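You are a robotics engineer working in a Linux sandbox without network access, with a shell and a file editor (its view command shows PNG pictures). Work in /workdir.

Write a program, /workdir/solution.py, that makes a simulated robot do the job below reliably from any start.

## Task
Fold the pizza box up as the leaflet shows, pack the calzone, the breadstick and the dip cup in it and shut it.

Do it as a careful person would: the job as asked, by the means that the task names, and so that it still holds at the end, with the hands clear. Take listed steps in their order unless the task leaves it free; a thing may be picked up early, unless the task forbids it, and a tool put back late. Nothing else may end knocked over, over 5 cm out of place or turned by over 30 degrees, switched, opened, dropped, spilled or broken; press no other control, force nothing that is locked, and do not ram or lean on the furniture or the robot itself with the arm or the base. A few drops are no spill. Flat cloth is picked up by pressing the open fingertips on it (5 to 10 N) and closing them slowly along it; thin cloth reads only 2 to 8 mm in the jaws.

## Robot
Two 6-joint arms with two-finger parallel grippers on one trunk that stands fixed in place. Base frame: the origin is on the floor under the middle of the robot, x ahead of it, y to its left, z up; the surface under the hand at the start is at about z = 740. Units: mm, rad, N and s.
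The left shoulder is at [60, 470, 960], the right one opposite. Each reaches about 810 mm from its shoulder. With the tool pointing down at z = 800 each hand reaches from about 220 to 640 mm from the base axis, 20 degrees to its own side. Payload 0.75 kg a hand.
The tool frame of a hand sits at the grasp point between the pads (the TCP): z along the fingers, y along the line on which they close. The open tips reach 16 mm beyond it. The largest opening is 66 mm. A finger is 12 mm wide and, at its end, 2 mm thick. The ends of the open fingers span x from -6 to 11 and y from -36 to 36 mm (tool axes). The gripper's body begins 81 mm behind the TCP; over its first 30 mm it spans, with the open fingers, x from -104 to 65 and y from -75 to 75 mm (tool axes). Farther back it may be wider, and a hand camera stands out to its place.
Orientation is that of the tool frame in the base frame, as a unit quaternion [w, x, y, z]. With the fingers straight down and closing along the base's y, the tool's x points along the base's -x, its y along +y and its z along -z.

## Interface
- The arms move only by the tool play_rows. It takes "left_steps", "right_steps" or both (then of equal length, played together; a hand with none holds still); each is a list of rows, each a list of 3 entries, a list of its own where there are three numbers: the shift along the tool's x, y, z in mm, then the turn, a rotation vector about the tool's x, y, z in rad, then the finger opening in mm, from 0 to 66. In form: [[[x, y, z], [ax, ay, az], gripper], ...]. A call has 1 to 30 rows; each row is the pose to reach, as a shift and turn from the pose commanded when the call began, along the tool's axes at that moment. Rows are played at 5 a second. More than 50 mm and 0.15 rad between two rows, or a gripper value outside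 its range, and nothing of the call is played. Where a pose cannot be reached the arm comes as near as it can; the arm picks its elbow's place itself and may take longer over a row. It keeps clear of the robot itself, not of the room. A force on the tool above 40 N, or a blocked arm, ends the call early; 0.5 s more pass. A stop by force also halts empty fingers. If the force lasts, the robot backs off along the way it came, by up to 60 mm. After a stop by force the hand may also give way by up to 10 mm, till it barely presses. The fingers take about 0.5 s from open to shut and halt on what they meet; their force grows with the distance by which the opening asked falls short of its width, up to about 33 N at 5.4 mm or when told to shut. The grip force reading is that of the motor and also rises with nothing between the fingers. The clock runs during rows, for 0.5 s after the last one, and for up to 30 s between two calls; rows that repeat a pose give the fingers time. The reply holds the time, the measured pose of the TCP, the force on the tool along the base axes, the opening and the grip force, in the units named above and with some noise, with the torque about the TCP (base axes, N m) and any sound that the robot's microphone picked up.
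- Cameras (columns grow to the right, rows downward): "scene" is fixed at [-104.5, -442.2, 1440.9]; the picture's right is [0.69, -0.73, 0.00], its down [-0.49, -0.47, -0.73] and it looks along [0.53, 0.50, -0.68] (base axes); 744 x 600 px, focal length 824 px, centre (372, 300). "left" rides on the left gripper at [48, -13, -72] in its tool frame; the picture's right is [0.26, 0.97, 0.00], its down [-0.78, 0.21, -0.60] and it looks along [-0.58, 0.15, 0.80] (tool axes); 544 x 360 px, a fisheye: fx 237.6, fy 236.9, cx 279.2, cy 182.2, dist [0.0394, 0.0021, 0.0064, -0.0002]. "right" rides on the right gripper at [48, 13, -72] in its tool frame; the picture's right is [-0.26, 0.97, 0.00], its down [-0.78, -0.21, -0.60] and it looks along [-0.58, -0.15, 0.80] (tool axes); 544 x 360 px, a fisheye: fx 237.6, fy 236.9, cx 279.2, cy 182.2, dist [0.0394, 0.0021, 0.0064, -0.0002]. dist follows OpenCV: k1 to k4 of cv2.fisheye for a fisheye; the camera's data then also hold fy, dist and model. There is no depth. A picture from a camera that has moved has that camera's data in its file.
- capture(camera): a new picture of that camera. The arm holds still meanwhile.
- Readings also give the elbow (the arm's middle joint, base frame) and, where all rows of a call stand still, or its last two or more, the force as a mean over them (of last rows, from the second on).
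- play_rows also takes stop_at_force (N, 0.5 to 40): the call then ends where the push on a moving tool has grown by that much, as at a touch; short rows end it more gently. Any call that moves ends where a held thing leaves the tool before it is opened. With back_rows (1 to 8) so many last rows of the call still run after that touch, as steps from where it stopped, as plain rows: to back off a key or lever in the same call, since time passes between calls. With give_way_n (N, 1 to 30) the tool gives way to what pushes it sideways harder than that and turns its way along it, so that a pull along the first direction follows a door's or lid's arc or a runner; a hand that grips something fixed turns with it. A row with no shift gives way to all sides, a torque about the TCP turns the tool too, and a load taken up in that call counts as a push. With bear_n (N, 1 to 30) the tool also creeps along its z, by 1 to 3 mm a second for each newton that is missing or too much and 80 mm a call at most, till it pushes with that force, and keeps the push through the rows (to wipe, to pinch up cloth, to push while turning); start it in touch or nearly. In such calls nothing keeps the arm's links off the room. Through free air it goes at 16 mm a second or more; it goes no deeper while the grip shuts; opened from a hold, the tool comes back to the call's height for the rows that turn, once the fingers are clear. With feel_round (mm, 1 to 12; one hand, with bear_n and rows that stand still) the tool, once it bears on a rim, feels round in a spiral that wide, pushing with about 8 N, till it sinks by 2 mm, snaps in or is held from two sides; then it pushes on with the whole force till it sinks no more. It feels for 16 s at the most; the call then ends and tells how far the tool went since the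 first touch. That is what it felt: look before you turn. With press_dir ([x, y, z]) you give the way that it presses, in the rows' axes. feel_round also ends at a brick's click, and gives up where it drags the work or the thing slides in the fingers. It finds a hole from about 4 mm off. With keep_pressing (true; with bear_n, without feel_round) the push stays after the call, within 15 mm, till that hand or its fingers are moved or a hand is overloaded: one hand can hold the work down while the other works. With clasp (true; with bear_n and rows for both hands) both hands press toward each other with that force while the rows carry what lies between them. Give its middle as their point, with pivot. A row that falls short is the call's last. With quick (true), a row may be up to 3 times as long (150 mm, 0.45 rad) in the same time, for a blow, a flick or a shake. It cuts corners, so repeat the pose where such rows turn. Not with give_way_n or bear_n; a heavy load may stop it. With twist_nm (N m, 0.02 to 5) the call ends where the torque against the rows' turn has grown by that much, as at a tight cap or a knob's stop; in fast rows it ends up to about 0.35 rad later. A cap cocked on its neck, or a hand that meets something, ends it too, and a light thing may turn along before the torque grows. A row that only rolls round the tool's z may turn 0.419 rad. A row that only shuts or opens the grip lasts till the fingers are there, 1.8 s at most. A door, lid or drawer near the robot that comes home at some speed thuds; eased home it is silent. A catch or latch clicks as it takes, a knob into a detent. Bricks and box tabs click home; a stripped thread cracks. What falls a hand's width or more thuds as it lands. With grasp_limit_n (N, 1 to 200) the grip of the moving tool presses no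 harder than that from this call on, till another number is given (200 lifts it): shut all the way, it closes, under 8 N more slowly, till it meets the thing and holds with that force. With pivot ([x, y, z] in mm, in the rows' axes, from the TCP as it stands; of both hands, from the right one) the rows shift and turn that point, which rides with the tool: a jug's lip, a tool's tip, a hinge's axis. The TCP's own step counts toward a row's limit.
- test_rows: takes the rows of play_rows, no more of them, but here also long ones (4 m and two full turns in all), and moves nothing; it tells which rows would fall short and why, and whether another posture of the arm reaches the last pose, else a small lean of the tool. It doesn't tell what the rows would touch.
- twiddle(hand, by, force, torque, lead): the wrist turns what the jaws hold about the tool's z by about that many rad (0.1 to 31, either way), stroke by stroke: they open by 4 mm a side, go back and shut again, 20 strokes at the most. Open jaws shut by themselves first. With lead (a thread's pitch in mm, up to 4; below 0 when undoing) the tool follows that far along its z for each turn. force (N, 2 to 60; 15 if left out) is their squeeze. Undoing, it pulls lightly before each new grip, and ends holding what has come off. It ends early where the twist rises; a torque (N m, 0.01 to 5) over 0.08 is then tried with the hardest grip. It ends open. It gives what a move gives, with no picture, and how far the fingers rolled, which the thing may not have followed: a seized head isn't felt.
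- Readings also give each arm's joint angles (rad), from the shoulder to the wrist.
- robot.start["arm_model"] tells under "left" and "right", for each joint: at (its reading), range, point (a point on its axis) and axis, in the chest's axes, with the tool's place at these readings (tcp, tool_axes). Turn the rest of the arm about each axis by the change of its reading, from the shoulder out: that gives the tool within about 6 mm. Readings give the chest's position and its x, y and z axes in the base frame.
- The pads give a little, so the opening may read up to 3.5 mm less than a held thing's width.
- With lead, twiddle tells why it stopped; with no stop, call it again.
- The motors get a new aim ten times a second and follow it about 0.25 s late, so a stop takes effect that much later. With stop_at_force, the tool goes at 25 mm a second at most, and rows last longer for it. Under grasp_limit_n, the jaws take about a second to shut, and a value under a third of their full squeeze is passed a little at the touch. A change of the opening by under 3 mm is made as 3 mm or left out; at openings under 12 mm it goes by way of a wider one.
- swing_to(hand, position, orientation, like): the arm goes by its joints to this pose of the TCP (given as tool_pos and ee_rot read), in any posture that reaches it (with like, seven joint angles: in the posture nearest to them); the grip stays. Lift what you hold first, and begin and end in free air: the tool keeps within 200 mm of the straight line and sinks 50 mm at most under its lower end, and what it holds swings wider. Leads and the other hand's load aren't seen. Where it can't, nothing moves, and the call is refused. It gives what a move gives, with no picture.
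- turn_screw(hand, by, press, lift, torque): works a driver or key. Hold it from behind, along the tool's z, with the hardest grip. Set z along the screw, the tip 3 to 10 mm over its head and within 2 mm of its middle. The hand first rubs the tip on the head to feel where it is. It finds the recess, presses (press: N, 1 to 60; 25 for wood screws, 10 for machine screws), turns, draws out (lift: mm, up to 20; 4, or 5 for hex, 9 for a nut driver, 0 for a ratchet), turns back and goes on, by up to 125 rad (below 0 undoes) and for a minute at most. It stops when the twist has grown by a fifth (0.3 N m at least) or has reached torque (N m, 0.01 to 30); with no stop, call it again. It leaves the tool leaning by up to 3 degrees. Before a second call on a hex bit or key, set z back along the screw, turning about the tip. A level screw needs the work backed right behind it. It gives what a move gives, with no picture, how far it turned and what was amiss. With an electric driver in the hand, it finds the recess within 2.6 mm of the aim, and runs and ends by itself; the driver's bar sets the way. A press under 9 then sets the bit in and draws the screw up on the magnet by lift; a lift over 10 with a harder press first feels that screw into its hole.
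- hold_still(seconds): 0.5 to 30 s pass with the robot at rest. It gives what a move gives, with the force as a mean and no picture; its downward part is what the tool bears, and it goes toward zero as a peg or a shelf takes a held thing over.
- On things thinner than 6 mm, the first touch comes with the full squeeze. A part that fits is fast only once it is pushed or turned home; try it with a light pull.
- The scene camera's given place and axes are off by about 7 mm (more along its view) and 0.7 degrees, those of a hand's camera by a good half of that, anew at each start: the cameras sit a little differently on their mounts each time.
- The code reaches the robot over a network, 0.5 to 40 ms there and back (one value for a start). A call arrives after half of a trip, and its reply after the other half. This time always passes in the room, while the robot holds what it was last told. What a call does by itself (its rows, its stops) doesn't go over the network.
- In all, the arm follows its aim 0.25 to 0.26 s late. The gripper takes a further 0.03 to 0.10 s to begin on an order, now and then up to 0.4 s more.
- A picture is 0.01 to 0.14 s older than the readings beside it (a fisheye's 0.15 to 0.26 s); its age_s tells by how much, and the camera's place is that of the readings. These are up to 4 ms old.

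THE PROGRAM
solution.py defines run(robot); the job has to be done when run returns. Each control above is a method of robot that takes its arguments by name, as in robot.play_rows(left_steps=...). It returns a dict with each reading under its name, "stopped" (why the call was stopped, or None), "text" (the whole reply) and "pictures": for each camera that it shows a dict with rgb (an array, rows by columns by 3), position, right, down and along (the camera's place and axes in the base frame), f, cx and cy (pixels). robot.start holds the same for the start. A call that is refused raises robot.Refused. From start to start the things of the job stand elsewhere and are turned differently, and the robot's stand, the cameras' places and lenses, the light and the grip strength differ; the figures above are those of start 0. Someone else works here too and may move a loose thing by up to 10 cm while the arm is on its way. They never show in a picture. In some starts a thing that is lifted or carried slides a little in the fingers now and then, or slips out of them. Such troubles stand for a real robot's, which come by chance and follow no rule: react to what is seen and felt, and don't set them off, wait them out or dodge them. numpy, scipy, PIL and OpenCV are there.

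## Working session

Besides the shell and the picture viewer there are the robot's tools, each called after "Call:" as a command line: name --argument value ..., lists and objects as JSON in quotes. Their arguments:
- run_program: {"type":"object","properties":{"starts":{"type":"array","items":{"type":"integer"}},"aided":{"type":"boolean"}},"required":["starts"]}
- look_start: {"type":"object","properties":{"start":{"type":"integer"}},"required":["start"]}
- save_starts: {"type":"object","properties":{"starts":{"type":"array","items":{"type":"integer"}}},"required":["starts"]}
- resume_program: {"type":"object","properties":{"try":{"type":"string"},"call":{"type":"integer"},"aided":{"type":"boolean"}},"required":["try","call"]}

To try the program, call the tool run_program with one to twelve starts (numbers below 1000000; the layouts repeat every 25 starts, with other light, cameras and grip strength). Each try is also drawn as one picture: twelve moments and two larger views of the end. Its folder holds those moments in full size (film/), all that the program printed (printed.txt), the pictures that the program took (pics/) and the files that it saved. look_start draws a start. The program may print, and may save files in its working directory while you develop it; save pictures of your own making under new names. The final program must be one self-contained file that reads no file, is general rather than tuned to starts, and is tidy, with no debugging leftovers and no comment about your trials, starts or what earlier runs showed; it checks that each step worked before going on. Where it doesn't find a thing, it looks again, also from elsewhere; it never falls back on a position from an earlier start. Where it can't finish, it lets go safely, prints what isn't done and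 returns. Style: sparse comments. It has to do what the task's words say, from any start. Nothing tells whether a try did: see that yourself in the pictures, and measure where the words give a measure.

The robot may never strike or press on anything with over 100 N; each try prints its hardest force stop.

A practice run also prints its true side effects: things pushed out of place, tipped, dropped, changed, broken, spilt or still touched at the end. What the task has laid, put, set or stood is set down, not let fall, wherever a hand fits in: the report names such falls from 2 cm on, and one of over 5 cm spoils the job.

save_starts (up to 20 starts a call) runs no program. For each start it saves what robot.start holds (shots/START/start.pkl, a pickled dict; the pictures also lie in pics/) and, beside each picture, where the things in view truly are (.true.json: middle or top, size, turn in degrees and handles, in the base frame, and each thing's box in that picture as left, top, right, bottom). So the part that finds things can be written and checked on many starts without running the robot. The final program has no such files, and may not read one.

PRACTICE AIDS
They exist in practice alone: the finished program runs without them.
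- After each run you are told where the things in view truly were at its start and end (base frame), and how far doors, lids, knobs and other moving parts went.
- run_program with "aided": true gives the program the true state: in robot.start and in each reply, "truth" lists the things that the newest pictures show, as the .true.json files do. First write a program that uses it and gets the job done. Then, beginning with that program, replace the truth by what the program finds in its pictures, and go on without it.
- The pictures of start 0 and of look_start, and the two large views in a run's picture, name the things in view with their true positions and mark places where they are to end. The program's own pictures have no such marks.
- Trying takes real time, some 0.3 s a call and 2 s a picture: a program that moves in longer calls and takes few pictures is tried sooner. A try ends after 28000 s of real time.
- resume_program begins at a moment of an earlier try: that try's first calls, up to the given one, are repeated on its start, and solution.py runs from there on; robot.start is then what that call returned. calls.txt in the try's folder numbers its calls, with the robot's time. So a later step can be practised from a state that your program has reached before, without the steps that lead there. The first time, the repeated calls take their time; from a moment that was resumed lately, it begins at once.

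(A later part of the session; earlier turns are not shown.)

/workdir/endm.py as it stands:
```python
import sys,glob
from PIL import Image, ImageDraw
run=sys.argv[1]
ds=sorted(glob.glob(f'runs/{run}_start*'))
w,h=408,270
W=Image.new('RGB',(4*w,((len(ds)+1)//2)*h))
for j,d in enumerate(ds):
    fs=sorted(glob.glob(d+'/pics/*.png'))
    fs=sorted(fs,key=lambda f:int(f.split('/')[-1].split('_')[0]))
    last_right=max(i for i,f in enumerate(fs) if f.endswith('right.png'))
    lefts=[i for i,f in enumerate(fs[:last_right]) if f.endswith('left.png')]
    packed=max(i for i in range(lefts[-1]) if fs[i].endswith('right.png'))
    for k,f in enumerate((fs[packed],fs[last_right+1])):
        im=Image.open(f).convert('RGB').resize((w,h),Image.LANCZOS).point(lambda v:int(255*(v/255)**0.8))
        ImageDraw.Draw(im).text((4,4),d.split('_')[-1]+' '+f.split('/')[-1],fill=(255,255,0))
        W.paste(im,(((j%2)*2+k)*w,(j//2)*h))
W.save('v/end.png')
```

View /workdir/v/end.png

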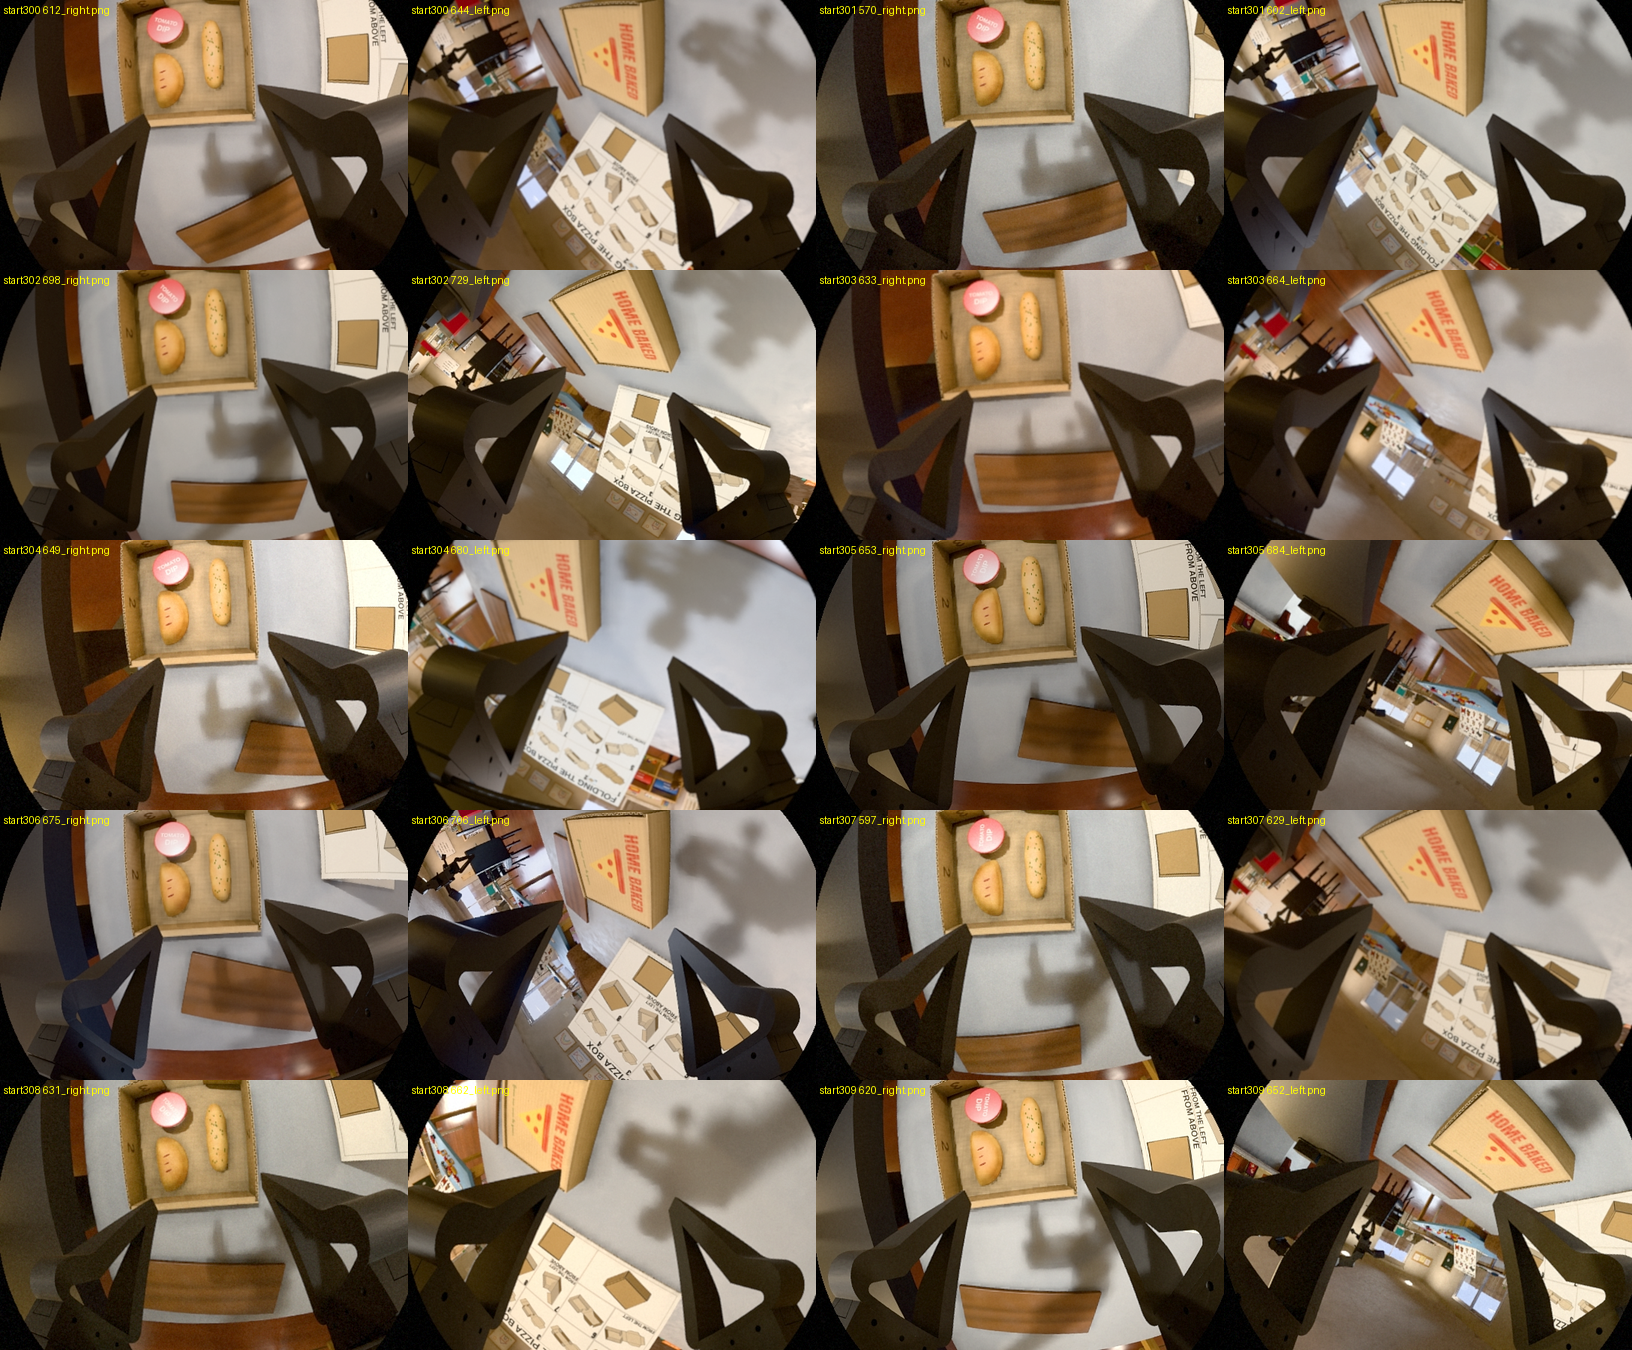

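```bash
cd /workdir && cp solution.py final_096.py && sed -n 760,1165p solution.py
```

```text
def merged(box, fits, sigma):
    """The mean of several pictures' fits, each weighted by what it can tell."""
    free, x = sigma > 0, np.zeros(len(sigma))
    doubt = np.diag(spread(2, 0.5, 1.5, 0.3, dict.fromkeys(CREASES, 1.5)) ** 2)
    weights = [np.linalg.inv((fit.covariance + doubt)[np.ix_(free, free)]) for fit in fits]
    x[free] = np.linalg.solve(sum(weights), sum(weight @ fit.x[free] for weight, fit in zip(weights, fits)))
    return Fit(box, x, sum(fit.hits for fit in fits), sum(fit.shown for fit in fits), max(fit.stray for fit in fits))


READING_ERRORS = np.tile([0.025, 0.02, 0.02, 0.05, 0.05, 0.05, 5, 5, 5, 0.008, 0.008, 0.008], 2)
SURVEY = [(0, 0, 350, 0), (90, -110, 250, 60), (90, 110, 300, 130), (-110, 120, 230, 180),
          (-120, -20, 330, 240), (-60, -130, 240, 300), (20, 30, 200, 200)]
BOARD = 10
FOOD = {"dip cup": ((54, 54), (-26, 46)), "calzone": ((86, 48), (-30, -27)), "breadstick": ((103, 28), (40, 0))}


class Item(namedtuple("Item", "foot heading size misfit")):
    def balls(self):
        """Spheres that cover the thing, as rows of centre and radius."""
        along = turn(Z * rad(self.heading))[:, 0] * (self.size[0] - self.size[1])
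        return np.array([(*(self.foot + s * along + Z * 10), self.size[1] / 2) for s in np.linspace(-0.5, 0.5, 5)])


class Eyes(Rig):
    """Keeps track of the box and of the table around it, through the hand cameras."""

    def __init__(self, robot):
        super().__init__(robot)
        self.bare = np.full(GROUND.shape[:2], 0.6)
        self.edge, self.things, self.tall = 0, np.empty((0, 3)), np.zeros(GROUND.shape[:2], bool)
        self.fixed, self.card_yellow, self.seen, self.handled = {}, 60, None, set()

    def snap(self, arm):
        return View(self.robot.capture(camera=arm.name)["pictures"][arm.name], arm, self.other(arm))

    def view(self, arm, points, eye, roll=None):
        """A picture of the points from near the given place, past the fingers."""
        target, home = points.mean(0), np.array([380, 0.5 * arm.chain.shoulder[1], max(eye[2], 980)]) - eye
        other = self.other(arm)
        centres, radii = other.balls(other.aim, other.step.width)
        ways = []
        for pull in (0, 50, 100, 170, 250):
            at = eye + home * pull / max(np.linalg.norm(home), 250)
            rays, to_arm = points - at, centres - at
            rays /= np.linalg.norm(rays, axis=1)[:, None]
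            unhidden = np.all(np.sum(to_arm ** 2, 1) - (rays @ to_arm.T) ** 2 > radii ** 2, 1)
            for spin in range(0, 360, 20):
                for aside in (0, -22, 22):
                    R = axes(target - at, Y) @ turn(Z * rad(spin)) @ turn(X * rad(aside)) @ turn(Y * rad(11))
                    x, y, z = (rays @ R).T
                    seen = np.mean(unhidden & (np.abs(deg(np.arctan2(-x, z)) - 11) < 18) & (np.abs(y) < 0.8))
                    twist = gap(pose(R=R), arm.step.T)[1] / 12 if roll is None else abs((spin - roll + 180) % 360 - 180) / 60
                    ways.append((pull / 250 + abs(aside) / 200 + twist - seen, Step(pose(at - R @ arm.eye, R), 66)))
        step = self.choose(arm, ways, lambda step: [step], beside=None if np.any(other.step.push) else NOTHING)
        if step is None:
            raise Stuck(f"the {arm.name} arm finds no place to look from")
        self.travel(arm, step)
        return self.snap(arm)

    def map_table(self, view):
        """Note where the table is bare, and from that its front edge and the things on it."""
        pale = (view.clear > 0) & (view.bright > 90) & (view.yellow < 25) & (view.red < 25)
        if pale.sum() < 500:
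            return
        tint = np.median(view.yellow[pale]) + np.interp(view.bright, [80, 170], [20, 13])
        table = (view.yellow < tint) & (view.red < tint + 6) & (view.bright > 48)
        shown = view.open * (1 - cv2.dilate(view.silhouette(self.box), np.ones((11, 11), np.uint8)))
        pixels = view.project(GROUND)
        steep = np.linalg.norm(GROUND - view.camera[:3, 3], axis=2) < 2.1 * (view.camera[2, 3] - TABLE)
        self.bare += 0.4 * steep * (sample(shown, pixels) > 0.99) * (sample(table.astype(np.float32), pixels) - self.bare)
        ahead = np.abs(GROUND[0, :, 1] - 150) < 300
        self.edge = GROUND[np.argmin(np.cumsum(np.mean(self.bare[:, ahead] - 0.55, 1))), 0, 0] + 4
        self.list_things()

    def list_things(self):
        taken = ((self.bare < 0.3) & (GROUND[..., 0] > self.edge + 20) | self.tall).astype(np.uint8)
        for contour in cv2.findContours(cv2.morphologyEx(taken, cv2.MORPH_CLOSE, np.ones((3, 3), np.uint8)),
                                        cv2.RETR_EXTERNAL, cv2.CHAIN_APPROX_NONE)[0]:
            cv2.fillPoly(taken, [contour], 1)
        taken = cv2.morphologyEx(cv2.morphologyEx(taken, cv2.MORPH_OPEN, np.ones((3, 3), np.uint8)), cv2.MORPH_CLOSE, np.ones((5, 5), np.uint8))
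        heights = np.minimum(10 * cv2.distanceTransform(taken, cv2.DIST_L2, 3) - 8 + 30 * self.tall, 28)[taken > 0]
        self.things = GROUND[taken > 0]
        self.loose = np.column_stack([self.things[:, :2], TABLE + heights, np.full(len(heights), 7)])[::2]

    def find_blank(self, view, guess, shift, yaw):
        box = guess.varied(search([view], guess, spread(shift, yaw), rounds=12, crowd=150))
        fit = view.fit(box, spread(25, 8, 25, 6), radii=(24, 18, 12, 8, 5, 3, 3))
        return fit if fit.hits > 40 and fit.share > 0.8 else None

    def adjust(self, sights):
        """Solve for the blank's place and the errors of both arms' readings; returns the worst misfit."""
        def misfits(x):
            place, rows = pose([x[0], x[1], TABLE], turn(Z * x[2])), []
            for view, fit in sights:
                errors = x[3:].reshape(2, 12)[int(view.arm is self.right)]
                D = inv(place) @ view.placed(errors[:6], errors[6:]) @ inv(view.camera) @ fit.box.place
                noise = np.linalg.cholesky(0.3 * fit.covariance[:6, :6] + np.diag([0.6, 0.6, 0.6, 0.12, 0.12, 0.12]) ** 2)
                rows.append(np.linalg.solve(noise, np.r_[D[:3, 3], deg(turn_of(D[:3, :3]))]))
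            return np.array(rows)

        first = sights[-1][1].box
        x = least_squares(lambda x: np.r_[misfits(x).ravel(), x[3:] / READING_ERRORS],
                          np.r_[first.place[:2, 3], rad(first.yaw), 0 * READING_ERRORS], x_scale=np.r_[9, 9, 0.03, READING_ERRORS]).x
        self.box = Box(pose([x[0], x[1], TABLE], turn(Z * x[2])))
        for arm, errors in zip((self.left, self.right), x[3:].reshape(2, 12)):
            arm.correct(errors[:6], errors[6:])
        return np.linalg.norm(misfits(x), axis=1).max()

    def survey(self, arm, sights):
        """Add one hand's pictures of the flat blank to the sights; tells whether they are enough and agree."""
        self.park(self.other(arm))
        before, misfit = len(sights), 0
        for spin in (0, 100):
            for dx, dy, height, roll in SURVEY:
                points = apply(self.box.place, RIM[::6])
                points = points[points[:, 0] > 280]
                points = points[np.argsort(np.linalg.norm(points - arm.chain.shoulder, axis=1))[:70]]
                out = (points.mean(0) - arm.chain.shoulder) * [1, 1, 0]
                above = arm.chain.shoulder * [1, 1, 0] + out * min(1, 450 / np.linalg.norm(out))
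                above[0] = max(above[0], 350)
                view = self.view(arm, points, above + [dx, dy, TABLE + height], roll + spin)
                fit = self.find_blank(view, self.box, 25, 6) or self.find_blank(view, self.box, 90, 30)
                if fit:
                    sights.append((view, fit))
                    misfit = self.adjust(sights)
                if len(sights) - before == len(SURVEY) or misfit > 7:
                    return misfit <= 7
        return len(sights) - before >= 4

    def calibrate(self):
        """Find the flat blank, and learn from many views of it where the hands truly are."""
        self.box = Box(pose([400, 100, TABLE]))
        for _ in range(5):
            sights = []
            if self.survey(self.left, sights) and self.survey(self.right, sights):
                for view, _ in sights:
                    view.camera = view.placed(view.arm.offset, view.arm.mount)
                    self.map_table(view)
                self.card_yellow = np.median([view.level for view, _ in sights if view.arm is self.right])
                return
        raise Stuck("the flat box is not found")

    def track(self, views, creases={}, shift=4, yaw=1.5):
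        """Fit the box to pictures; creases tells by how much those just worked on may be off."""
        creases = {name: 2.5 for name, angle in self.box.angles.items() if abs(angle) > 5} | creases
        sigma = spread(shift, yaw, creases={name: off for name, off in creases.items() if name not in self.fixed})
        x = search(views, self.box, sigma, self.seen, crowd=110 + 2 * shift) if sigma.max() > 5 else None
        fits = [view.fit(self.box, sigma, x) for view in views]
        if sigma[6:].max() > 10:
            fits = [view.fit(self.box, sigma, x) for view, x in zip(views, rescan(views, self.box, sigma, fits))]
        return merged(self.box, fits, sigma)

    def glance(self, arm):
        """Check the box's place from where the hand is."""
        fit = self.track([self.snap(arm)])
        if fit.share < 0.7 and fit.shown > 15 or fit.stray > 0.18:
            self.inspect(arm)
        elif fit.hits > 25:
            self.box = Box(fit.box.on_table().place, self.box.angles)

    def inspect(self, arm, creases={}, aside=0):
        """Look at the box, at the named creases from two sides, and from elsewhere if that leaves doubt."""
        names = [name for name in creases if creases[name] > 10 and name not in self.fixed]
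        points = np.vstack([apply(self.box.frame(name), PANELS[name].rim[::2]) for name in names or ["base"]])
        points = np.vstack([points, apply(self.box.place, PANELS["base"].rim[::8])])
        _, y, z = apply(inv(self.box.place), points).mean(0) * [0, 0.8, 1] + [0, aside, 270 - aside / 2.5]
        views, fits, count = [], [], 2 if names else 1
        for eye, enough in (((-110, y, z), 0.88), ((90, y - 20, z + 10), 0.85), ((-90, y + 70, z + 90), 0.8),
                            ((80, y - 90, z + 110), 0.75), ((-40, y - 40, z + 140), 0.7)):
            views.append(self.view(arm, points, apply(self.box.place, eye)))
            if len(views) < count:
                continue
            for shift in (8, 60 if len(views) == count else 120):
                fit = self.track(views[-count:], creases, shift, 1 + shift / 3)
                if fit.hits > 35 * count and fit.stray < 0.18:
                    fits.append((fit, views[-1]))
                fit, source = max(fits, key=lambda found: found[0].share, default=(None, None))
                if fit and fit.share > enough:
                    self.seen = self.box = fit.box.on_table()
                    self.map_table(source)
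                    return
        raise Stuck("the box is not recognised")

    def footing(self, view, pixels):
        """The height of what a thing with this outline lies on: the box's floor, the board or the table."""
        if np.abs(apply(inv(self.box.place), view.on_plane(pixels.mean(0), TABLE + 15))[:2]).max() < 85:
            return TABLE + CARD
        inside = cv2.fillConvexPoly(np.ones(view.red.shape, np.uint8), pixels.astype(np.int32), 0)
        ring = (np.abs(cv2.distanceTransform(inside, cv2.DIST_L2, 3) - 7) < 3) & (view.open > 0)
        return TABLE + BOARD * (np.mean(view.red[ring] > 0.35 * self.card_yellow) > 0.4)

    def paleness(self, view, pixels):
        """By how much an outline's inside is too pale for crust, as brightly lit card is."""
        inside = cv2.fillConvexPoly(np.zeros(view.red.shape, np.uint8), pixels.astype(np.int32), 1)
        return 2.5 * max(0, 1.29 - np.median(view.yellow[inside > 0]) / self.card_yellow)

    def find_food(self, view, foot=None, tolerance=0.18):
        """The calzone, the breadstick and the cup, as far as the picture shows them whole."""
        found, box = {}, view.silhouette(self.box)
        lid = (view.red > 0.4 * self.card_yellow + 3.5 * np.maximum(view.yellow - 4, 0)) & (view.bright > 110)
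        crust = (view.yellow > 1.17 * self.card_yellow) & (view.yellow + view.red > 2.05 * self.card_yellow)
        for mask, height in ((lid, 25), (crust, 9)):
            blobs = cv2.morphologyEx(mask.astype(np.uint8), cv2.MORPH_CLOSE, np.ones((3, 3), np.uint8))
            blobs = cv2.morphologyEx(blobs, cv2.MORPH_OPEN, np.ones((5, 5), np.uint8))
            for contour in cv2.findContours(blobs, cv2.RETR_EXTERNAL, cv2.CHAIN_APPROX_NONE)[0]:
                pixels = cv2.convexHull(contour)[:, 0].astype(float)
                if len(pixels) < 6 or sample(view.open, pixels[None]).min() < 0.5:
                    continue
                level = foot or self.footing(view, pixels)
                outline = view.on_plane(pixels, level + height)[:, :2].astype(np.float32)
                m = cv2.moments(outline)
                heading = 0.5 * np.arctan2(2 * m["mu11"], m["mu20"] - m["mu02"])
                R = turn(Z * heading)[:2, :2]
                low, high = (outline @ R).min(0), (outline @ R).max(0)
                middle = cv2.minEnclosingCircle(outline)[0] if mask is lid else R @ (low + high) / 2
                if np.linalg.norm(middle - view.camera[:2, 3]) > 300 or middle[0] < self.edge or middle[1] < -420:
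                    continue
                doubt = 0 if mask is lid else self.paleness(view, pixels)
                on_box = sample(box, pixels.mean(0)[None, None]).any()
                for name, (size, _) in FOOD.items():
                    misfit = np.abs(((high - low) / size - 1) * [1, 0.6]).max() + doubt + (on_box and name not in self.handled)
                    if (name == "dip cup") == (mask is lid) and misfit < (found[name].misfit if name in found else tolerance):
                        found[name] = Item(np.r_[middle, level], deg(heading), np.array(size), misfit)
        return found


FRONT_SPOTS = [(0, (0, -70)), (0.1, (0, -115)), (0.2, (0, -170)), (0.3, (55, -175)), (0.3, (-55, -175))]
FLOOR_SPOTS = [(0, (0, -25)), (0.2, (0, -10))]
WALL_SPOTS = [(0, (0, -114)), (0.3, (0, -108))]
BACK_SPOTS = [(0, (0, 20)), (0.3, (0, 40)), (0.6, (0, 60))]
WING_SPOTS = [(0, (0, 35)), (0.2, (0, 5)), (0.4, (0, -25))]
DRAG_SPOTS = {"left": [(0, "lid", (0, 200)), (0.2, "lid", (0, 245)), (0.3, "base", (0, 45)), (0.4, "base", (40, 45))],
              "right": [(0, "base", (0, -40)), (0.1, "front", (0, -115)), (0.2, "inner", (0, -175)),
                        (0.3, "inner", (-55, -175)), (0.4, "near front ear", (-112, -118))],
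              "alone": [(0, "base", (0, 45)), (0.2, "base", (0, 20)), (0.4, "lid", (0, 170))]}
DOUBLE_WALL, FRONT_EARS = ["front", "top", "inner"], ["near front ear", "far front ear"]
FRONT_WAYS = [(lean / 60 - across / 100, (across, lean, side)) for across in (0, -15, -30) for lean in (0, 8, 16, 22, 28) for side in (1, -1)]


def crease_torque(name, angle):
    if not name.endswith("side"):
        return PANELS[name].length * 1.1
    splaying_ears = 250 * np.clip((angle - 130) / 12, 0, 1)
    return PANELS[name].length * (1.1 + 0.016 * max(angle, 0)) + splaying_ears


def springback(angle):
    """Where a crease comes to rest after it was bent so far."""
    return 0.55 * angle - 6


def leans(headings, tilts):
    return [(tilt, heading, leaning(heading, tilt, roll))
            for tilt in tilts for heading in headings for roll in ((0, 90, 180, 270) if tilt else (0,))]


class Pinch:
    """Poses in which one finger stands just inside a crease while the other bears on the panel's edge."""

    def __init__(self, box, name, across, lean, side):
        panel = PANELS[name]
        self.span, self.depth, self.side = panel.span, 8, side
        self.wide = min(66, self.span + self.depth + 9)
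        self.out = box.place[:3, :3] @ panel.out
        self.foot = apply(box.place, panel.point(across, -self.depth, 1.5 + 6 * abs(np.sin(rad(lean)))))
        self.upright = turn(self.out * rad(lean)) @ axes(-Z, -side * self.out)

    def step(self, tilt, width, press=0, z=0, order=None, share=0, shove=0):
        R = turn(cross(self.out, Z) * rad(tilt)) @ self.upright
        step = finger(self.foot + Z * z, R, width, self.side, -Z * press - self.out * shove, order)
        step.point = step.point - Y * self.side * width * share
        return step

    def heights(self, arm):
        """Of the inner and the outer fingertip."""
        return apply(arm.at, TIP + np.outer([1, -1], Y * self.side * arm.width / 2))[:, 2]


class Hands(Eyes):
    """The pieces of handwork. Each plans a way, looks from above its start, and then acts."""

    def plan(self, arm, ways, steps_of, what, touch=(), beside=None):
        def ease():
            way = self.choose(arm, ways, steps_of, touch, beside)
            return -1 if way is None else self.merit(arm, steps_of(way), touch, beside)

        way = self.choose(arm, ways, steps_of, touch, beside)
        if way is None:
            raise NoWay(f"the {arm.name} arm finds no way to {what}", ease)
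        return way

    def plan_held(self, arm, ways, steps_of, what, touch, spots, later=()):
        """Plan a piece of work, and have the other hand hold the box down clear of it."""
        other = self.other(arm)
        self.let_go(arm)
        holding = np.any(other.step.push) and all(self.clearance(other, other.aim, 6, box, beside=NOTHING) > 0 for box in later)
        way = self.choose(arm, ways, steps_of, touch) if holding else None
        if way is None:
            way = self.plan(arm, ways, steps_of, what, touch, NOTHING)
            self.hold(other, spots, self.swept(arm, steps_of(way)), later)
        return way

    def approach(self, arm, steps_of, way):
        """Go to a way's first step; returns its steps for the box as it is seen from there."""
        thought = self.box.place
        self.travel(arm, steps_of(way)[0])
        self.glance(arm)
        shift, angle = gap(thought, self.box.place)
        if shift > 15 or angle > 0.1:
            raise Again("the box has moved")
        steps = steps_of(way)
        if gap(arm.step.T, steps[0].T)[0] > 30:
            self.travel(arm, steps[0])
        return steps

    def swept(self, arm, steps):
        balls = [arm.balls(arm.posture(step), step.width) for step in steps]
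        return [np.concatenate(part) for part in zip(*balls)]

    def expect(self, angles):
        self.box = self.box.bent(angles)

    def let_go(self, arm):
        if np.any(arm.step.push):
            self.go(arm, arm.step.moved(), arm.step.moved(Z * 45 - 45 * arm.step.T[:3, 2]))

    def take_card(self, arm, force):
        self.grip(arm, 0, grasp_limit_n=force)
        if not 0.8 < arm.width < 6:
            raise Again("the fingers missed the card")

    def lean_axes(self, tilt, lean, side):
        """Jaws along the box, the wrist tilted toward its front and leaning toward its near side."""
        return self.box.place[:3, :3] @ turn(X * rad(tilt)) @ turn(-Y * rad(lean)) @ axes(-Z, side * Y)

    def press_ways(self, arm, spots):
        """Ways to press on the card, best with level jaws: one fingertip alone may pierce it."""
        toward = -90 * arm.chain.sign + self.box.yaw
        return [(cost + abs(heading - toward) / 150 + abs(tilt - 44) / 60 + 0.4 * (abs(R[2, 1]) > 0.1), (spot, R))
                for cost, spot in spots for tilt, heading, R in leans(toward + np.arange(-45, 46, 15), (20, 32, 44, 50))]

    def hold(self, arm, spots, beside, later=(), touch=(), force=20):
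        def steps(way):
            step = corner(apply(self.box.place, [*way[0], 2]), way[1], 6)
            return [step.moved(Z * 40 - 55 * way[1][:, 2]), step] + [Step(step.T, 6, box=box) for box in later]

        self.let_go(arm)
        way = self.plan(arm, self.press_ways(arm, spots), steps, "hold the box", touch, beside)
        above, step, *_ = self.approach(arm, steps, way)
        self.go(arm, above, step.moved(Z * (22 if touch else 10)))
        self.go(arm, step, step.moved(push=-Z * force), pace=5)

    def drag(self, goal, arms, press=11):
        """Slide the box toward a place with the fingertips; it takes both hands to turn it."""
        def steps(way):
            first, last = (corner(apply(place, [*way[0], 2]), way[1], 6) for place in (self.box.place, goal))
            first.box, last.box = self.box, Box(goal, self.box.angles)
            return [first.moved(Z * 70), first, last, last.moved(Z * 70)]

        ways, beside = {}, NOTHING
        for arm in (self.right, self.left):
            self.let_go(arm)
        for arm in arms:
            spots = [(cost, spot) for cost, name, spot in DRAG_SPOTS[arm.name if len(arms) == 2 else "alone"]
                     if apply(self.box.frame(name), [*spot, 0])[2] < TABLE + 3 and apply(self.box.place, [*spot, 0])[0] > self.edge + 15]
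            ways[arm] = self.plan(arm, self.press_ways(arm, spots), steps, "slide the box", beside=beside)
            beside = self.swept(arm, steps(ways[arm])[1:2])
        if len(arms) == 2:
            self.travel(arms[0], steps(ways[arms[0]])[0])
        else:
            self.park(self.other(arms[0]))
        self.approach(arms[-1], steps, ways[arms[-1]])
        start, down = self.box.place, {arm: steps(ways[arm])[1] for arm in arms}
        self.do({arm: arm.line([down[arm].moved(Z * 8)]) for arm in arms})
        self.do({arm: arm.line([down[arm], down[arm].moved(push=-Z * press)], 4) for arm in arms})
        n = int(max(gap(down[arm].T, steps(ways[arm])[2].T)[0] for arm in arms) / 8) + 2
        paths = {}
        for arm in arms:
            points = [apply(blend(start, goal, s), [*ways[arm][0], 0]) for s in np.linspace(0, 1, n)]
            push = press * (0.55 * unit(points[-1] - points[0] + 1e-6) - Z)
            paths[arm] = [down[arm].moved(p - points[0], push=push) for p in points]
        self.do(paths)
        for _ in range(2):
            lag = {arm: (paths[arm][-1].T - arm.at)[:3, 3] * [1, 1, 0] for arm in arms}
            self.do({arm: [arm.step.moved(lag[arm], push=arm.step.push)] * 2 for arm in arms})
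        self.box = Box(goal, self.box.angles)
        self.do({arm: arm.line([arm.step.moved(), arm.step.moved(Z * 70)]) for arm in arms})

    def level(self, arm, pinch):
        """Set both fingertips down and return the tilt at which both bear."""
        at, wide = pinch.step, pinch.wide
        self.go(arm, at(2, wide, z=70), at(2, wide, z=15), at(2, wide, z=5))
        self.go(arm, at(2, wide), at(2, wide, 12), pace=10)
        pinch.foot[2] = pinch.heights(arm)[0]
        low = -2.5
        if (pinch.foot + pinch.out * wide)[0] > self.edge + 12:
            self.go(arm, at(-7, wide, 12, z=3, share=1), angle=0.04)
            low = np.clip(deg((pinch.heights(arm)[1] - pinch.foot[2]) / wide) + 0.2, -3.7, -1.2)
        self.go(arm, at(low, wide, 14, share=0.4), angle=0.03)
        return low

    def pinch(self, arm, name, middle, top):
        """Bend a flat panel to the given angle with one hand, in stages: grip it, tilt the hand, let go."""
        def steps(way):
```

Call:
run_program --starts '[310,311,312,313,314,315,316,317,318,319,320,321]' --aided false

```text
start 310: the program ran to its end; ended at 1266 s after 567 calls; force stops 0; side effects: none; picture: runs/097_start310/film.png
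truly, at the start (base frame, mm): pizza box middle [375.0, 162.0, 741.0], turned 44.0 degrees; calzone middle [547.0, -125.0, 761.0], turned 120.0 degrees; pizza box inside top [374.0, 164.0, 743.0], turned 44.0 degrees; breadstick middle [469.0, -158.0, 760.0], turned 107.0 degrees; dip cup middle [395.0, -189.0, 762.0], turned 123.0 degrees; pizza box left side middle [295.0, 84.0, 741.0], turned to 0.0 degrees (shut 90.0, open 0.0); pizza box back wall middle [293.0, 246.0, 741.0], turned to -0.0 degrees (shut 90.0, open 0.0); pizza box left back ear middle [214.0, 168.0, 741.0], turned to 0.0 degrees (shut 90.0, open 0.0); pizza box front wall middle [457.0, 78.0, 741.0], turned to -0.0 degrees (shut 90.0, open 0.0); pizza box left front ear middle [377.0, 0.0, 741.0], turned to -0.0 degrees (shut 90.0, open 0.0); pizza box right side middle [456.0, 241.0, 741.0], turned to -0.0 degrees (shut 90.0, open 0.0); pizza box wall top middle [477.0, 58.0, 741.0], turned to -0.0 degrees (shut 90.0, open 0.0); serving board middle [469.0, -158.0, 745.0], turned 113.0 degrees; pizza box right back ear middle [374.0, 324.0, 741.0], turned to 0.0 degrees (shut 90.0, open 0.0); pizza box inner wall middle [497.0, 37.0, 741.0], turned to 0.0 degrees (shut 90.0, open 0.0); pizza box right front ear middle [537.0, 156.0, 741.0], turned to -0.0 degrees (shut 90.0, open 0.0)
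truly, at the end (base frame, mm): pizza box middle [354.0, 86.0, 741.0], turned 1.0 degrees; pizza box back wall middle [352.0, 179.0, 767.0], turned to 87.6 degrees (shut 90.0, open 0.0); scrap tray middle [320.0, 710.0, 751.0], turned -90.0 degrees; serving board middle [469.0, -158.0, 745.0], turned 113.0 degrees; pizza box lid middle [354.0, 94.0, 791.0], turned to 93.5 degrees (shut 90.0, open 0.0); pizza box left lid wing middle [272.0, 89.0, 771.0], turned to 88.8 degrees (shut 90.0, open 0.0); pizza box left side middle [268.0, 84.0, 767.0], turned to 89.5 degrees (shut 90.0, open 0.0); pizza box right lid wing middle [437.0, 93.0, 771.0], turned to 88.8 degrees (shut 90.0, open 0.0); leaflet middle [675.0, 256.0, 873.0], turned -76.0 degrees; pizza box right side middle [441.0, 89.0, 767.0], turned to 89.4 degrees (shut 90.0, open 0.0)
truly, parts that move: pizza box left side turns from 90 (shut) to 0 (open) degrees: 0 at the start, 0 to 163.2 on the way, 89.5 at the end; pizza box back wall turns from 90 (shut) to 0 (open) degrees: -0 at the start, -1.8 to 90.5 on the way, 87.6 at the end; pizza box left back ear turns from 90 (shut) to 0 (open) degrees: 0 at the start, -78.8 to 149.1 on the way, 89.4 at the end; pizza box front wall turns from 90 (shut) to 0 (open) degrees: -0 at the start, -6.1 to 90.5 on the way, 89.4 at the end; pizza box left front ear turns from 90 (shut) to 0 (open) degrees: -0 at the start, -78.8 to 144.2 on the way, 89.6 at the end; pizza box right side turns from 90 (shut) to 0 (open) degrees: -0 at the start, -0 to 162.8 on the way, 89.4 at the end; pizza box wall top turns from 90 (shut) to 0 (open) degrees: -0 at the start, -0.1 to 97.4 on the way, 88.7 at the end; pizza box right back ear turns from 90 (shut) to 0 (open) degrees: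 0 at the start, -78.1 to 140.9 on the way, 89.5 at the end
The box is folded, packed and shut.

start 311: the program ran to its end; ended at 1285 s after 564 calls; force stops 0; side effects: none; picture: runs/097_start311/film.png
truly, at the start (base frame, mm): pizza box middle [381.0, 62.0, 741.0], turned 21.0 degrees; calzone middle [437.0, -268.0, 761.0], turned -78.0 degrees; pizza box inside top [380.0, 64.0, 743.0], turned 21.0 degrees; breadstick middle [522.0, -260.0, 760.0], turned -91.0 degrees; dip cup middle [602.0, -252.0, 762.0], turned -75.0 degrees; pizza box left side middle [276.0, 22.0, 741.0], turned to 0.0 degrees (shut 90.0, open 0.0); serving board middle [522.0, -260.0, 745.0], turned -85.0 degrees; pizza box back wall middle [339.0, 172.0, 741.0], turned to -0.0 degrees (shut 90.0, open 0.0); pizza box inner wall middle [443.0, -101.0, 741.0], turned to -0.0 degrees (shut 90.0, open 0.0); pizza box front wall middle [423.0, -47.0, 741.0], turned to -0.0 degrees (shut 90.0, open 0.0); pizza box left back ear middle [235.0, 131.0, 741.0], turned to 0.0 degrees (shut 90.0, open 0.0); pizza box left front ear middle [318.0, -87.0, 741.0], turned to -0.0 degrees (shut 90.0, open 0.0); pizza box right side middle [486.0, 103.0, 741.0], turned to -0.0 degrees (shut 90.0, open 0.0); pizza box wall top middle [433.0, -74.0, 741.0], turned to -0.0 degrees (shut 90.0, open 0.0); pizza box right back ear middle [444.0, 212.0, 741.0], turned to 0.0 degrees (shut 90.0, open 0.0); pizza box right front ear middle [528.0, -7.0, 741.0], turned to -0.0 degrees (shut 90.0, open 0.0)
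truly, at the end (base frame, mm): pizza box middle [408.0, -96.0, 741.0], turned 5.0 degrees; calzone middle [384.0, -120.0, 754.0], turned -80.0 degrees; pizza box inside top [407.0, -95.0, 743.0], turned 5.0 degrees; breadstick middle [447.0, -80.0, 753.0], turned -86.0 degrees; dip cup middle [381.0, -36.0, 756.0], turned 34.0 degrees; pizza box lid flap middle [383.0, 199.0, 849.0], turned to 55.0 degrees (shut 90.0, open 0.0); scrap tray middle [372.0, 653.0, 751.0], turned -89.0 degrees; pizza box wall top middle [415.0, -185.0, 793.0], turned to 90.5 degrees (shut 90.0, open 0.0); pizza box front wall middle [415.0, -188.0, 767.0], turned to 89.4 degrees (shut 90.0, open 0.0); pizza box inner wall middle [415.0, -181.0, 767.0], turned to 88.7 degrees (shut 90.0, open 0.0); serving board middle [522.0, -260.0, 745.0], turned -85.0 degrees; pizza box right front ear middle [472.0, -180.0, 767.0], turned to 89.6 degrees (shut 90.0, open 0.0); pizza box left lid wing middle [308.0, 108.0, 806.0], turned to 90.0 degrees (shut 90.0, open 0.0); pizza box lid middle [389.0, 121.0, 787.0], turned to 24.4 degrees (shut 90.0, open 0.0); pizza box right lid wing middle [472.0, 122.0, 806.0], turned to 90.2 degrees (shut 90.0, open 0.0); pizza box left side middle [321.0, -104.0, 767.0], turned to 89.4 degrees (shut 90.0, open 0.0)
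truly, parts that move: pizza box left side turns from 90 (shut) to 0 (open) degrees: 0 at the start, 0 to 163.4 on the way, 89.4 at the end; pizza box back wall turns from 90 (shut) to 0 (open) degrees: -0 at the start, -1.1 to 90.5 on the way, 4.2 at the end; pizza box inner wall turns from 90 (shut) to 0 (open) degrees: -0 at the start, -0 to 110.4 on the way, 88.7 at the end; pizza box front wall turns from 90 (shut) to 0 (open) degrees: -0 at the start, -4.6 to 90.5 on the way, 89.4 at the end; pizza box left back ear turns from 90 (shut) to 0 (open) degrees: 0 at the start, -78.8 to 142.7 on the way, 83 at the end; pizza box left front ear turns from 90 (shut) to 0 (open) degrees: -0 at the start, -78.8 to 144 on the way, 89.6 at the end; pizza box right side turns from 90 (shut) to 0 (open) degrees: -0 at the start, -0 to 162.7 on the way, 89.4 at the end; pizza box wall top turns from 90 (shut) to 0 (open) degrees: -0 at the start, -0.1 to 97.1 on the way, 90.5 at the end
The box is folded, packed and shut.

start 312: the program ran to its end; ended at 1357 s after 578 calls; force stops 1, the hardest at 40 N; side effects: none; picture: runs/097_start312/film.png
truly, at the start (base frame, mm): pizza box middle [405.0, 228.0, 741.0], turned 7.0 degrees; calzone middle [531.0, -136.0, 761.0], turned 95.0 degrees; pizza box inside top [405.0, 230.0, 743.0], turned 7.0 degrees; breadstick middle [446.0, -133.0, 760.0], turned 82.0 degrees; dip cup middle [366.0, -131.0, 762.0], turned 98.0 degrees; pizza box left front ear middle [308.0, 98.0, 741.0], turned to -0.0 degrees (shut 90.0, open 0.0); pizza box left side middle [294.0, 215.0, 741.0], turned to 0.0 degrees (shut 90.0, open 0.0); serving board middle [446.0, -133.0, 745.0], turned 88.0 degrees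; pizza box front wall middle [419.0, 112.0, 741.0], turned to -0.0 degrees (shut 90.0, open 0.0); pizza box inner wall middle [426.0, 55.0, 741.0], turned to 0.0 degrees (shut 90.0, open 0.0); pizza box wall top middle [423.0, 83.0, 741.0], turned to -0.0 degrees (shut 90.0, open 0.0); pizza box left back ear middle [280.0, 331.0, 741.0], turned to 0.0 degrees (shut 90.0, open 0.0); pizza box back wall middle [391.0, 345.0, 741.0], turned to -0.0 degrees (shut 90.0, open 0.0); pizza box right front ear middle [530.0, 125.0, 741.0], turned to -0.0 degrees (shut 90.0, open 0.0); pizza box right side middle [516.0, 242.0, 741.0], turned to 0.0 degrees (shut 90.0, open 0.0)
truly, at the end (base frame, mm): pizza box inside top [376.0, 92.0, 743.0], turned -1.0 degrees; pizza box back wall middle [377.0, 183.0, 767.0], turned to 87.6 degrees (shut 90.0, open 0.0); pizza box lid middle [376.0, 97.0, 791.0], turned to 93.4 degrees (shut 90.0, open 0.0); serving board middle [446.0, -133.0, 745.0], turned 88.0 degrees; pizza box left lid wing middle [294.0, 96.0, 771.0], turned to 89.2 degrees (shut 90.0, open 0.0); pizza box left side middle [289.0, 92.0, 767.0], turned to 89.5 degrees (shut 90.0, open 0.0); pizza box right lid wing middle [459.0, 93.0, 771.0], turned to 87.9 degrees (shut 90.0, open 0.0); pizza box right side middle [463.0, 89.0, 767.0], turned to 89.4 degrees (shut 90.0, open 0.0)
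truly, parts that move: pizza box left front ear turns from 90 (shut) to 0 (open) degrees: -0 at the start, -78.8 to 143.7 on the way, 89.6 at the end; pizza box left side turns from 90 (shut) to 0 (open) degrees: 0 at the start, 0 to 163.4 on the way, 89.5 at the end; pizza box front wall turns from 90 (shut) to 0 (open) degrees: -0 at the start, -6.2 to 90.5 on the way, 89.4 at the end; pizza box inner wall turns from 90 (shut) to 0 (open) degrees: 0 at the start, 0 to 109.7 on the way, 90.3 at the end; pizza box wall top turns from 90 (shut) to 0 (open) degrees: -0 at the start, -0.1 to 95 on the way, 88.9 at the end; pizza box left back ear turns from 90 (shut) to 0 (open) degrees: 0 at the start, -78.8 to 142.4 on the way, 89.4 at the end; pizza box back wall turns from 90 (shut) to 0 (open) degrees: -0 at the start, -1.9 to 90.5 on the way, 87.6 at the end; pizza box right front ear turns from 90 (shut) to 0 (open) degrees: -0 at the start, -78.1 to 143.7 on the way, 89.6 at the end
The box is folded, packed and shut.

start 313: the program ran to its end; ended at 1399 s after 626 calls; force stops 1, the hardest at 46 N; side effects: none; picture: runs/097_start313/film.png
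truly, at the start (base frame, mm): pizza box middle [397.0, 9.0, 741.0], turned 4.0 degrees; calzone middle [331.0, -291.0, 761.0], turned -83.0 degrees; pizza box inside top [397.0, 10.0, 743.0], turned 4.0 degrees; breadstick middle [416.0, -290.0, 760.0], turned -96.0 degrees; dip cup middle [496.0, -290.0, 762.0], turned -80.0 degrees; pizza box left side middle [285.0, 1.0, 741.0], turned to 0.0 degrees (shut 90.0, open 0.0); pizza box left front ear middle [293.0, -116.0, 741.0], turned to -0.0 degrees (shut 90.0, open 0.0); pizza box left back ear middle [277.0, 118.0, 741.0], turned to 0.0 degrees (shut 90.0, open 0.0); pizza box front wall middle [405.0, -108.0, 741.0], turned to -0.0 degrees (shut 90.0, open 0.0); pizza box wall top middle [406.0, -137.0, 741.0], turned to -0.0 degrees (shut 90.0, open 0.0); pizza box back wall middle [389.0, 126.0, 741.0], turned to -0.0 degrees (shut 90.0, open 0.0); pizza box inner wall middle [408.0, -165.0, 741.0], turned to 0.0 degrees (shut 90.0, open 0.0); pizza box right side middle [509.0, 16.0, 741.0], turned to 0.0 degrees (shut 90.0, open 0.0); pizza box right front ear middle [516.0, -101.0, 741.0], turned to -0.0 degrees (shut 90.0, open 0.0); pizza box left lid wing middle [279.0, 234.0, 741.0], turned to 0.0 degrees (shut 90.0, open 0.0); serving board middle [416.0, -290.0, 745.0], turned -90.0 degrees
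truly, at the end (base frame, mm): serving board middle [416.0, -290.0, 745.0], turned -90.0 degrees; pizza box left back ear middle [319.0, 179.0, 767.0], turned to 89.5 degrees (shut 90.0, open 0.0); pizza box back wall middle [377.0, 184.0, 767.0], turned to 87.6 degrees (shut 90.0, open 0.0); pizza box right back ear middle [435.0, 179.0, 767.0], turned to 89.5 degrees (shut 90.0, open 0.0); pizza box lid middle [377.0, 98.0, 791.0], turned to 93.1 degrees (shut 90.0, open 0.0); pizza box left lid wing middle [295.0, 95.0, 771.0], turned to 89.3 degrees (shut 90.0, open 0.0); pizza box left side middle [290.0, 91.0, 767.0], turned to 89.4 degrees (shut 90.0, open 0.0); pizza box right lid wing middle [459.0, 95.0, 771.0], turned to 89.3 degrees (shut 90.0, open 0.0); pizza box right side middle [464.0, 91.0, 767.0], turned to 89.4 degrees (shut 90.0, open 0.0)
truly, parts that move: pizza box left side turns from 90 (shut) to 0 (open) degrees: 0 at the start, 0 to 163.2 on the way, 89.4 at the end; pizza box left front ear turns from 90 (shut) to 0 (open) degrees: -0 at the start, -78.8 to 143.6 on the way, 89.6 at the end; pizza box left back ear turns from 90 (shut) to 0 (open) degrees: 0 at the start, -78.8 to 142.4 on the way, 89.5 at the end; pizza box front wall turns from 90 (shut) to 0 (open) degrees: -0 at the start, -5.9 to 90.5 on the way, 89.4 at the end; pizza box wall top turns from 90 (shut) to 0 (open) degrees: -0 at the start, -0 to 97 on the way, 90.1 at the end; pizza box back wall turns from 90 (shut) to 0 (open) degrees: -0 at the start, -1.9 to 90.5 on the way, 87.6 at the end; pizza box inner wall turns from 90 (shut) to 0 (open) degrees: 0 at the start, 0 to 99.6 on the way, 89.1 at the end; pizza box right side turns from 90 (shut) to 0 (open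) degrees: 0 at the start, 0 to 162.8 on the way, 89.4 at the end
The box is folded, packed and shut.

start 314: the program ran to its end; ended at 1408 s after 627 calls; force stops 2, the hardest at 40 N; side effects: none; picture: runs/097_start314/film.png
truly, at the start (base frame, mm): pizza box middle [453.0, 111.0, 741.0], turned -16.0 degrees; calzone middle [544.0, -257.0, 761.0], turned -88.0 degrees; pizza box inside top [453.0, 113.0, 743.0], turned -16.0 degrees; breadstick middle [628.0, -264.0, 760.0], turned -101.0 degrees; dip cup middle [708.0, -271.0, 762.0], turned -85.0 degrees; pizza box left side middle [345.0, 141.0, 741.0], turned to 0.0 degrees (shut 90.0, open 0.0); pizza box left front ear middle [313.0, 28.0, 741.0], turned to -0.0 degrees (shut 90.0, open 0.0); pizza box front wall middle [421.0, -2.0, 741.0], turned to -0.0 degrees (shut 90.0, open 0.0); pizza box left back ear middle [376.0, 254.0, 741.0], turned to 0.0 degrees (shut 90.0, open 0.0); pizza box back wall middle [484.0, 224.0, 741.0], turned to -0.0 degrees (shut 90.0, open 0.0); pizza box wall top middle [413.0, -29.0, 741.0], turned to -0.0 degrees (shut 90.0, open 0.0); pizza box right side middle [561.0, 81.0, 741.0], turned to 0.0 degrees (shut 90.0, open 0.0); pizza box inner wall middle [406.0, -57.0, 741.0], turned to 0.0 degrees (shut 90.0, open 0.0); pizza box right front ear middle [529.0, -32.0, 741.0], turned to -0.0 degrees (shut 90.0, open 0.0); pizza box right back ear middle [592.0, 194.0, 741.0], turned to 0.0 degrees (shut 90.0, open 0.0); pizza box lid middle [514.0, 332.0, 741.0], turned to 0.0 degrees (shut 90.0, open 0.0)
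truly, at the end (base frame, mm): pizza box middle [371.0, 87.0, 741.0], turned 2.0 degrees; pizza box back wall middle [367.0, 180.0, 767.0], turned to 87.6 degrees (shut 90.0, open 0.0); pizza box lid middle [370.0, 94.0, 790.0], turned to 93.9 degrees (shut 90.0, open 0.0); pizza box left lid wing middle [288.0, 89.0, 770.0], turned to 89.6 degrees (shut 90.0, open 0.0); pizza box left side middle [284.0, 84.0, 767.0], turned to 89.5 degrees (shut 90.0, open 0.0); serving board middle [628.0, -264.0, 745.0], turned -95.0 degrees; pizza box right side middle [457.0, 90.0, 767.0], turned to 89.5 degrees (shut 90.0, open 0.0)
truly, parts that move: pizza box left side turns from 90 (shut) to 0 (open) degrees: 0 at the start, 0 to 163.2 on the way, 89.5 at the end; pizza box left front ear turns from 90 (shut) to 0 (open) degrees: -0 at the start, -78.8 to 149.6 on the way, 89.6 at the end; pizza box front wall turns from 90 (shut) to 0 (open) degrees: -0 at the start, -3.7 to 90.5 on the way, 89.4 at the end; pizza box left back ear turns from 90 (shut) to 0 (open) degrees: 0 at the start, -78.8 to 150.7 on the way, 89.5 at the end; pizza box back wall turns from 90 (shut) to 0 (open) degrees: -0 at the start, -1.6 to 90.5 on the way, 87.6 at the end; pizza box wall top turns from 90 (shut) to 0 (open) degrees: -0 at the start, -0.1 to 97.2 on the way, 90 at the end; pizza box right side turns from 90 (shut) to 0 (open) degrees: 0 at the start, 0 to 163.3 on the way, 89.5 at the end; pizza box inner wall turns from 90 (shut) to 0 (open) degrees: 0 at the start, 0 to 110.2 on the way, 89.2 at the end
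The box is folded, packed and shut.

start 315: the program ran to its end; ended at 1554 s after 702 calls; force stops 2, the hardest at 40 N; side effects: none; picture: runs/097_start315/film.png
truly, at the start (base frame, mm): pizza box middle [442.0, 237.0, 741.0], turned 43.0 degrees; calzone middle [391.0, -105.0, 761.0], turned -103.0 degrees; pizza box inside top [441.0, 239.0, 743.0], turned 43.0 degrees; breadstick middle [471.0, -133.0, 760.0], turned -116.0 degrees; dip cup middle [546.0, -160.0, 762.0], turned -100.0 degrees; pizza box left side middle [360.0, 160.0, 741.0], turned to 0.0 degrees (shut 90.0, open 0.0); pizza box back wall middle [361.0, 322.0, 741.0], turned to -0.0 degrees (shut 90.0, open 0.0); pizza box left back ear middle [280.0, 245.0, 741.0], turned to 0.0 degrees (shut 90.0, open 0.0); pizza box right side middle [523.0, 314.0, 741.0], turned to 0.0 degrees (shut 90.0, open 0.0); pizza box front wall middle [523.0, 152.0, 741.0], turned to -0.0 degrees (shut 90.0, open 0.0); pizza box right back ear middle [443.0, 399.0, 741.0], turned to 0.0 degrees (shut 90.0, open 0.0); pizza box left front ear middle [441.0, 75.0, 741.0], turned to -0.0 degrees (shut 90.0, open 0.0); pizza box lid middle [284.0, 404.0, 741.0], turned to 0.0 degrees (shut 90.0, open 0.0); pizza box left lid wing middle [208.0, 336.0, 741.0], turned to 0.0 degrees (shut 90.0, open 0.0); pizza box wall top middle [542.0, 131.0, 741.0], turned to -0.0 degrees (shut 90.0, open 0.0); pizza box inner wall middle [562.0, 111.0, 741.0], turned to 0.0 degrees (shut 90.0, open 0.0)
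truly, at the end (base frame, mm): pizza box back wall middle [382.0, 182.0, 767.0], turned to 87.6 degrees (shut 90.0, open 0.0); pizza box right back ear middle [440.0, 177.0, 767.0], turned to 89.5 degrees (shut 90.0, open 0.0); pizza box lid middle [381.0, 97.0, 791.0], turned to 93.6 degrees (shut 90.0, open 0.0); pizza box left lid wing middle [299.0, 95.0, 771.0], turned to 88.9 degrees (shut 90.0, open 0.0); pizza box left side middle [294.0, 91.0, 767.0], turned to 89.5 degrees (shut 90.0, open 0.0); serving board middle [471.0, -135.0, 745.0], turned -108.0 degrees; pizza box right lid wing middle [464.0, 92.0, 771.0], turned to 88.4 degrees (shut 90.0, open 0.0); pizza box right side middle [468.0, 88.0, 767.0], turned to 89.4 degrees (shut 90.0, open 0.0); leaflet middle [732.0, 265.0, 873.0], turned -86.0 degrees
truly, parts that move: pizza box left side turns from 90 (shut) to 0 (open) degrees: 0 at the start, 0 to 163.3 on the way, 89.5 at the end; pizza box back wall turns from 90 (shut) to 0 (open) degrees: -0 at the start, -1.1 to 90.5 on the way, 87.6 at the end; pizza box left back ear turns from 90 (shut) to 0 (open) degrees: 0 at the start, -78.8 to 150.4 on the way, 89.4 at the end; pizza box right side turns from 90 (shut) to 0 (open) degrees: 0 at the start, 0 to 162.2 on the way, 89.4 at the end; pizza box front wall turns from 90 (shut) to 0 (open) degrees: -0 at the start, -4.8 to 90.5 on the way, 89.5 at the end; pizza box right back ear turns from 90 (shut) to 0 (open) degrees: 0 at the start, -75.3 to 141.4 on the way, 89.5 at the end; pizza box left front ear turns from 90 (shut) to 0 (open) degrees: -0 at the start, -78.8 to 150.4 on the way, 89.6 at the end; pizza box lid turns from 90 (shut) to 0 (open) degrees: 0 at the start, -1.6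 to 93.6 on the way, 93.6 at the end
The box is folded, packed and shut.

start 316: the program ran to its end; ended at 1763 s after 776 calls; force stops 2, the hardest at 40 N; side effects: none; picture: runs/097_start316/film.png
truly, at the start (base frame, mm): pizza box middle [425.0, 203.0, 741.0], turned 37.0 degrees; calzone middle [535.0, -71.0, 761.0], turned 112.0 degrees; pizza box inside top [423.0, 204.0, 743.0], turned 37.0 degrees; breadstick middle [453.0, -92.0, 760.0], turned 99.0 degrees; dip cup middle [375.0, -112.0, 762.0], turned 115.0 degrees; pizza box right back ear middle [443.0, 364.0, 741.0], turned to 0.0 degrees (shut 90.0, open 0.0); pizza box right side middle [514.0, 271.0, 741.0], turned to 0.0 degrees (shut 90.0, open 0.0); pizza box back wall middle [353.0, 296.0, 741.0], turned to -0.0 degrees (shut 90.0, open 0.0); pizza box right lid wing middle [364.0, 450.0, 741.0], turned to 0.0 degrees (shut 90.0, open 0.0); pizza box lid middle [285.0, 385.0, 741.0], turned to 0.0 degrees (shut 90.0, open 0.0); pizza box right front ear middle [585.0, 177.0, 741.0], turned to -0.0 degrees (shut 90.0, open 0.0); pizza box front wall middle [496.0, 110.0, 741.0], turned to -0.0 degrees (shut 90.0, open 0.0); pizza box left back ear middle [265.0, 228.0, 741.0], turned to 0.0 degrees (shut 90.0, open 0.0); pizza box left front ear middle [407.0, 41.0, 741.0], turned to -0.0 degrees (shut 90.0, open 0.0); pizza box left side middle [335.0, 135.0, 741.0], turned to 0.0 degrees (shut 90.0, open 0.0); serving board middle [453.0, -92.0, 745.0], turned 105.0 degrees
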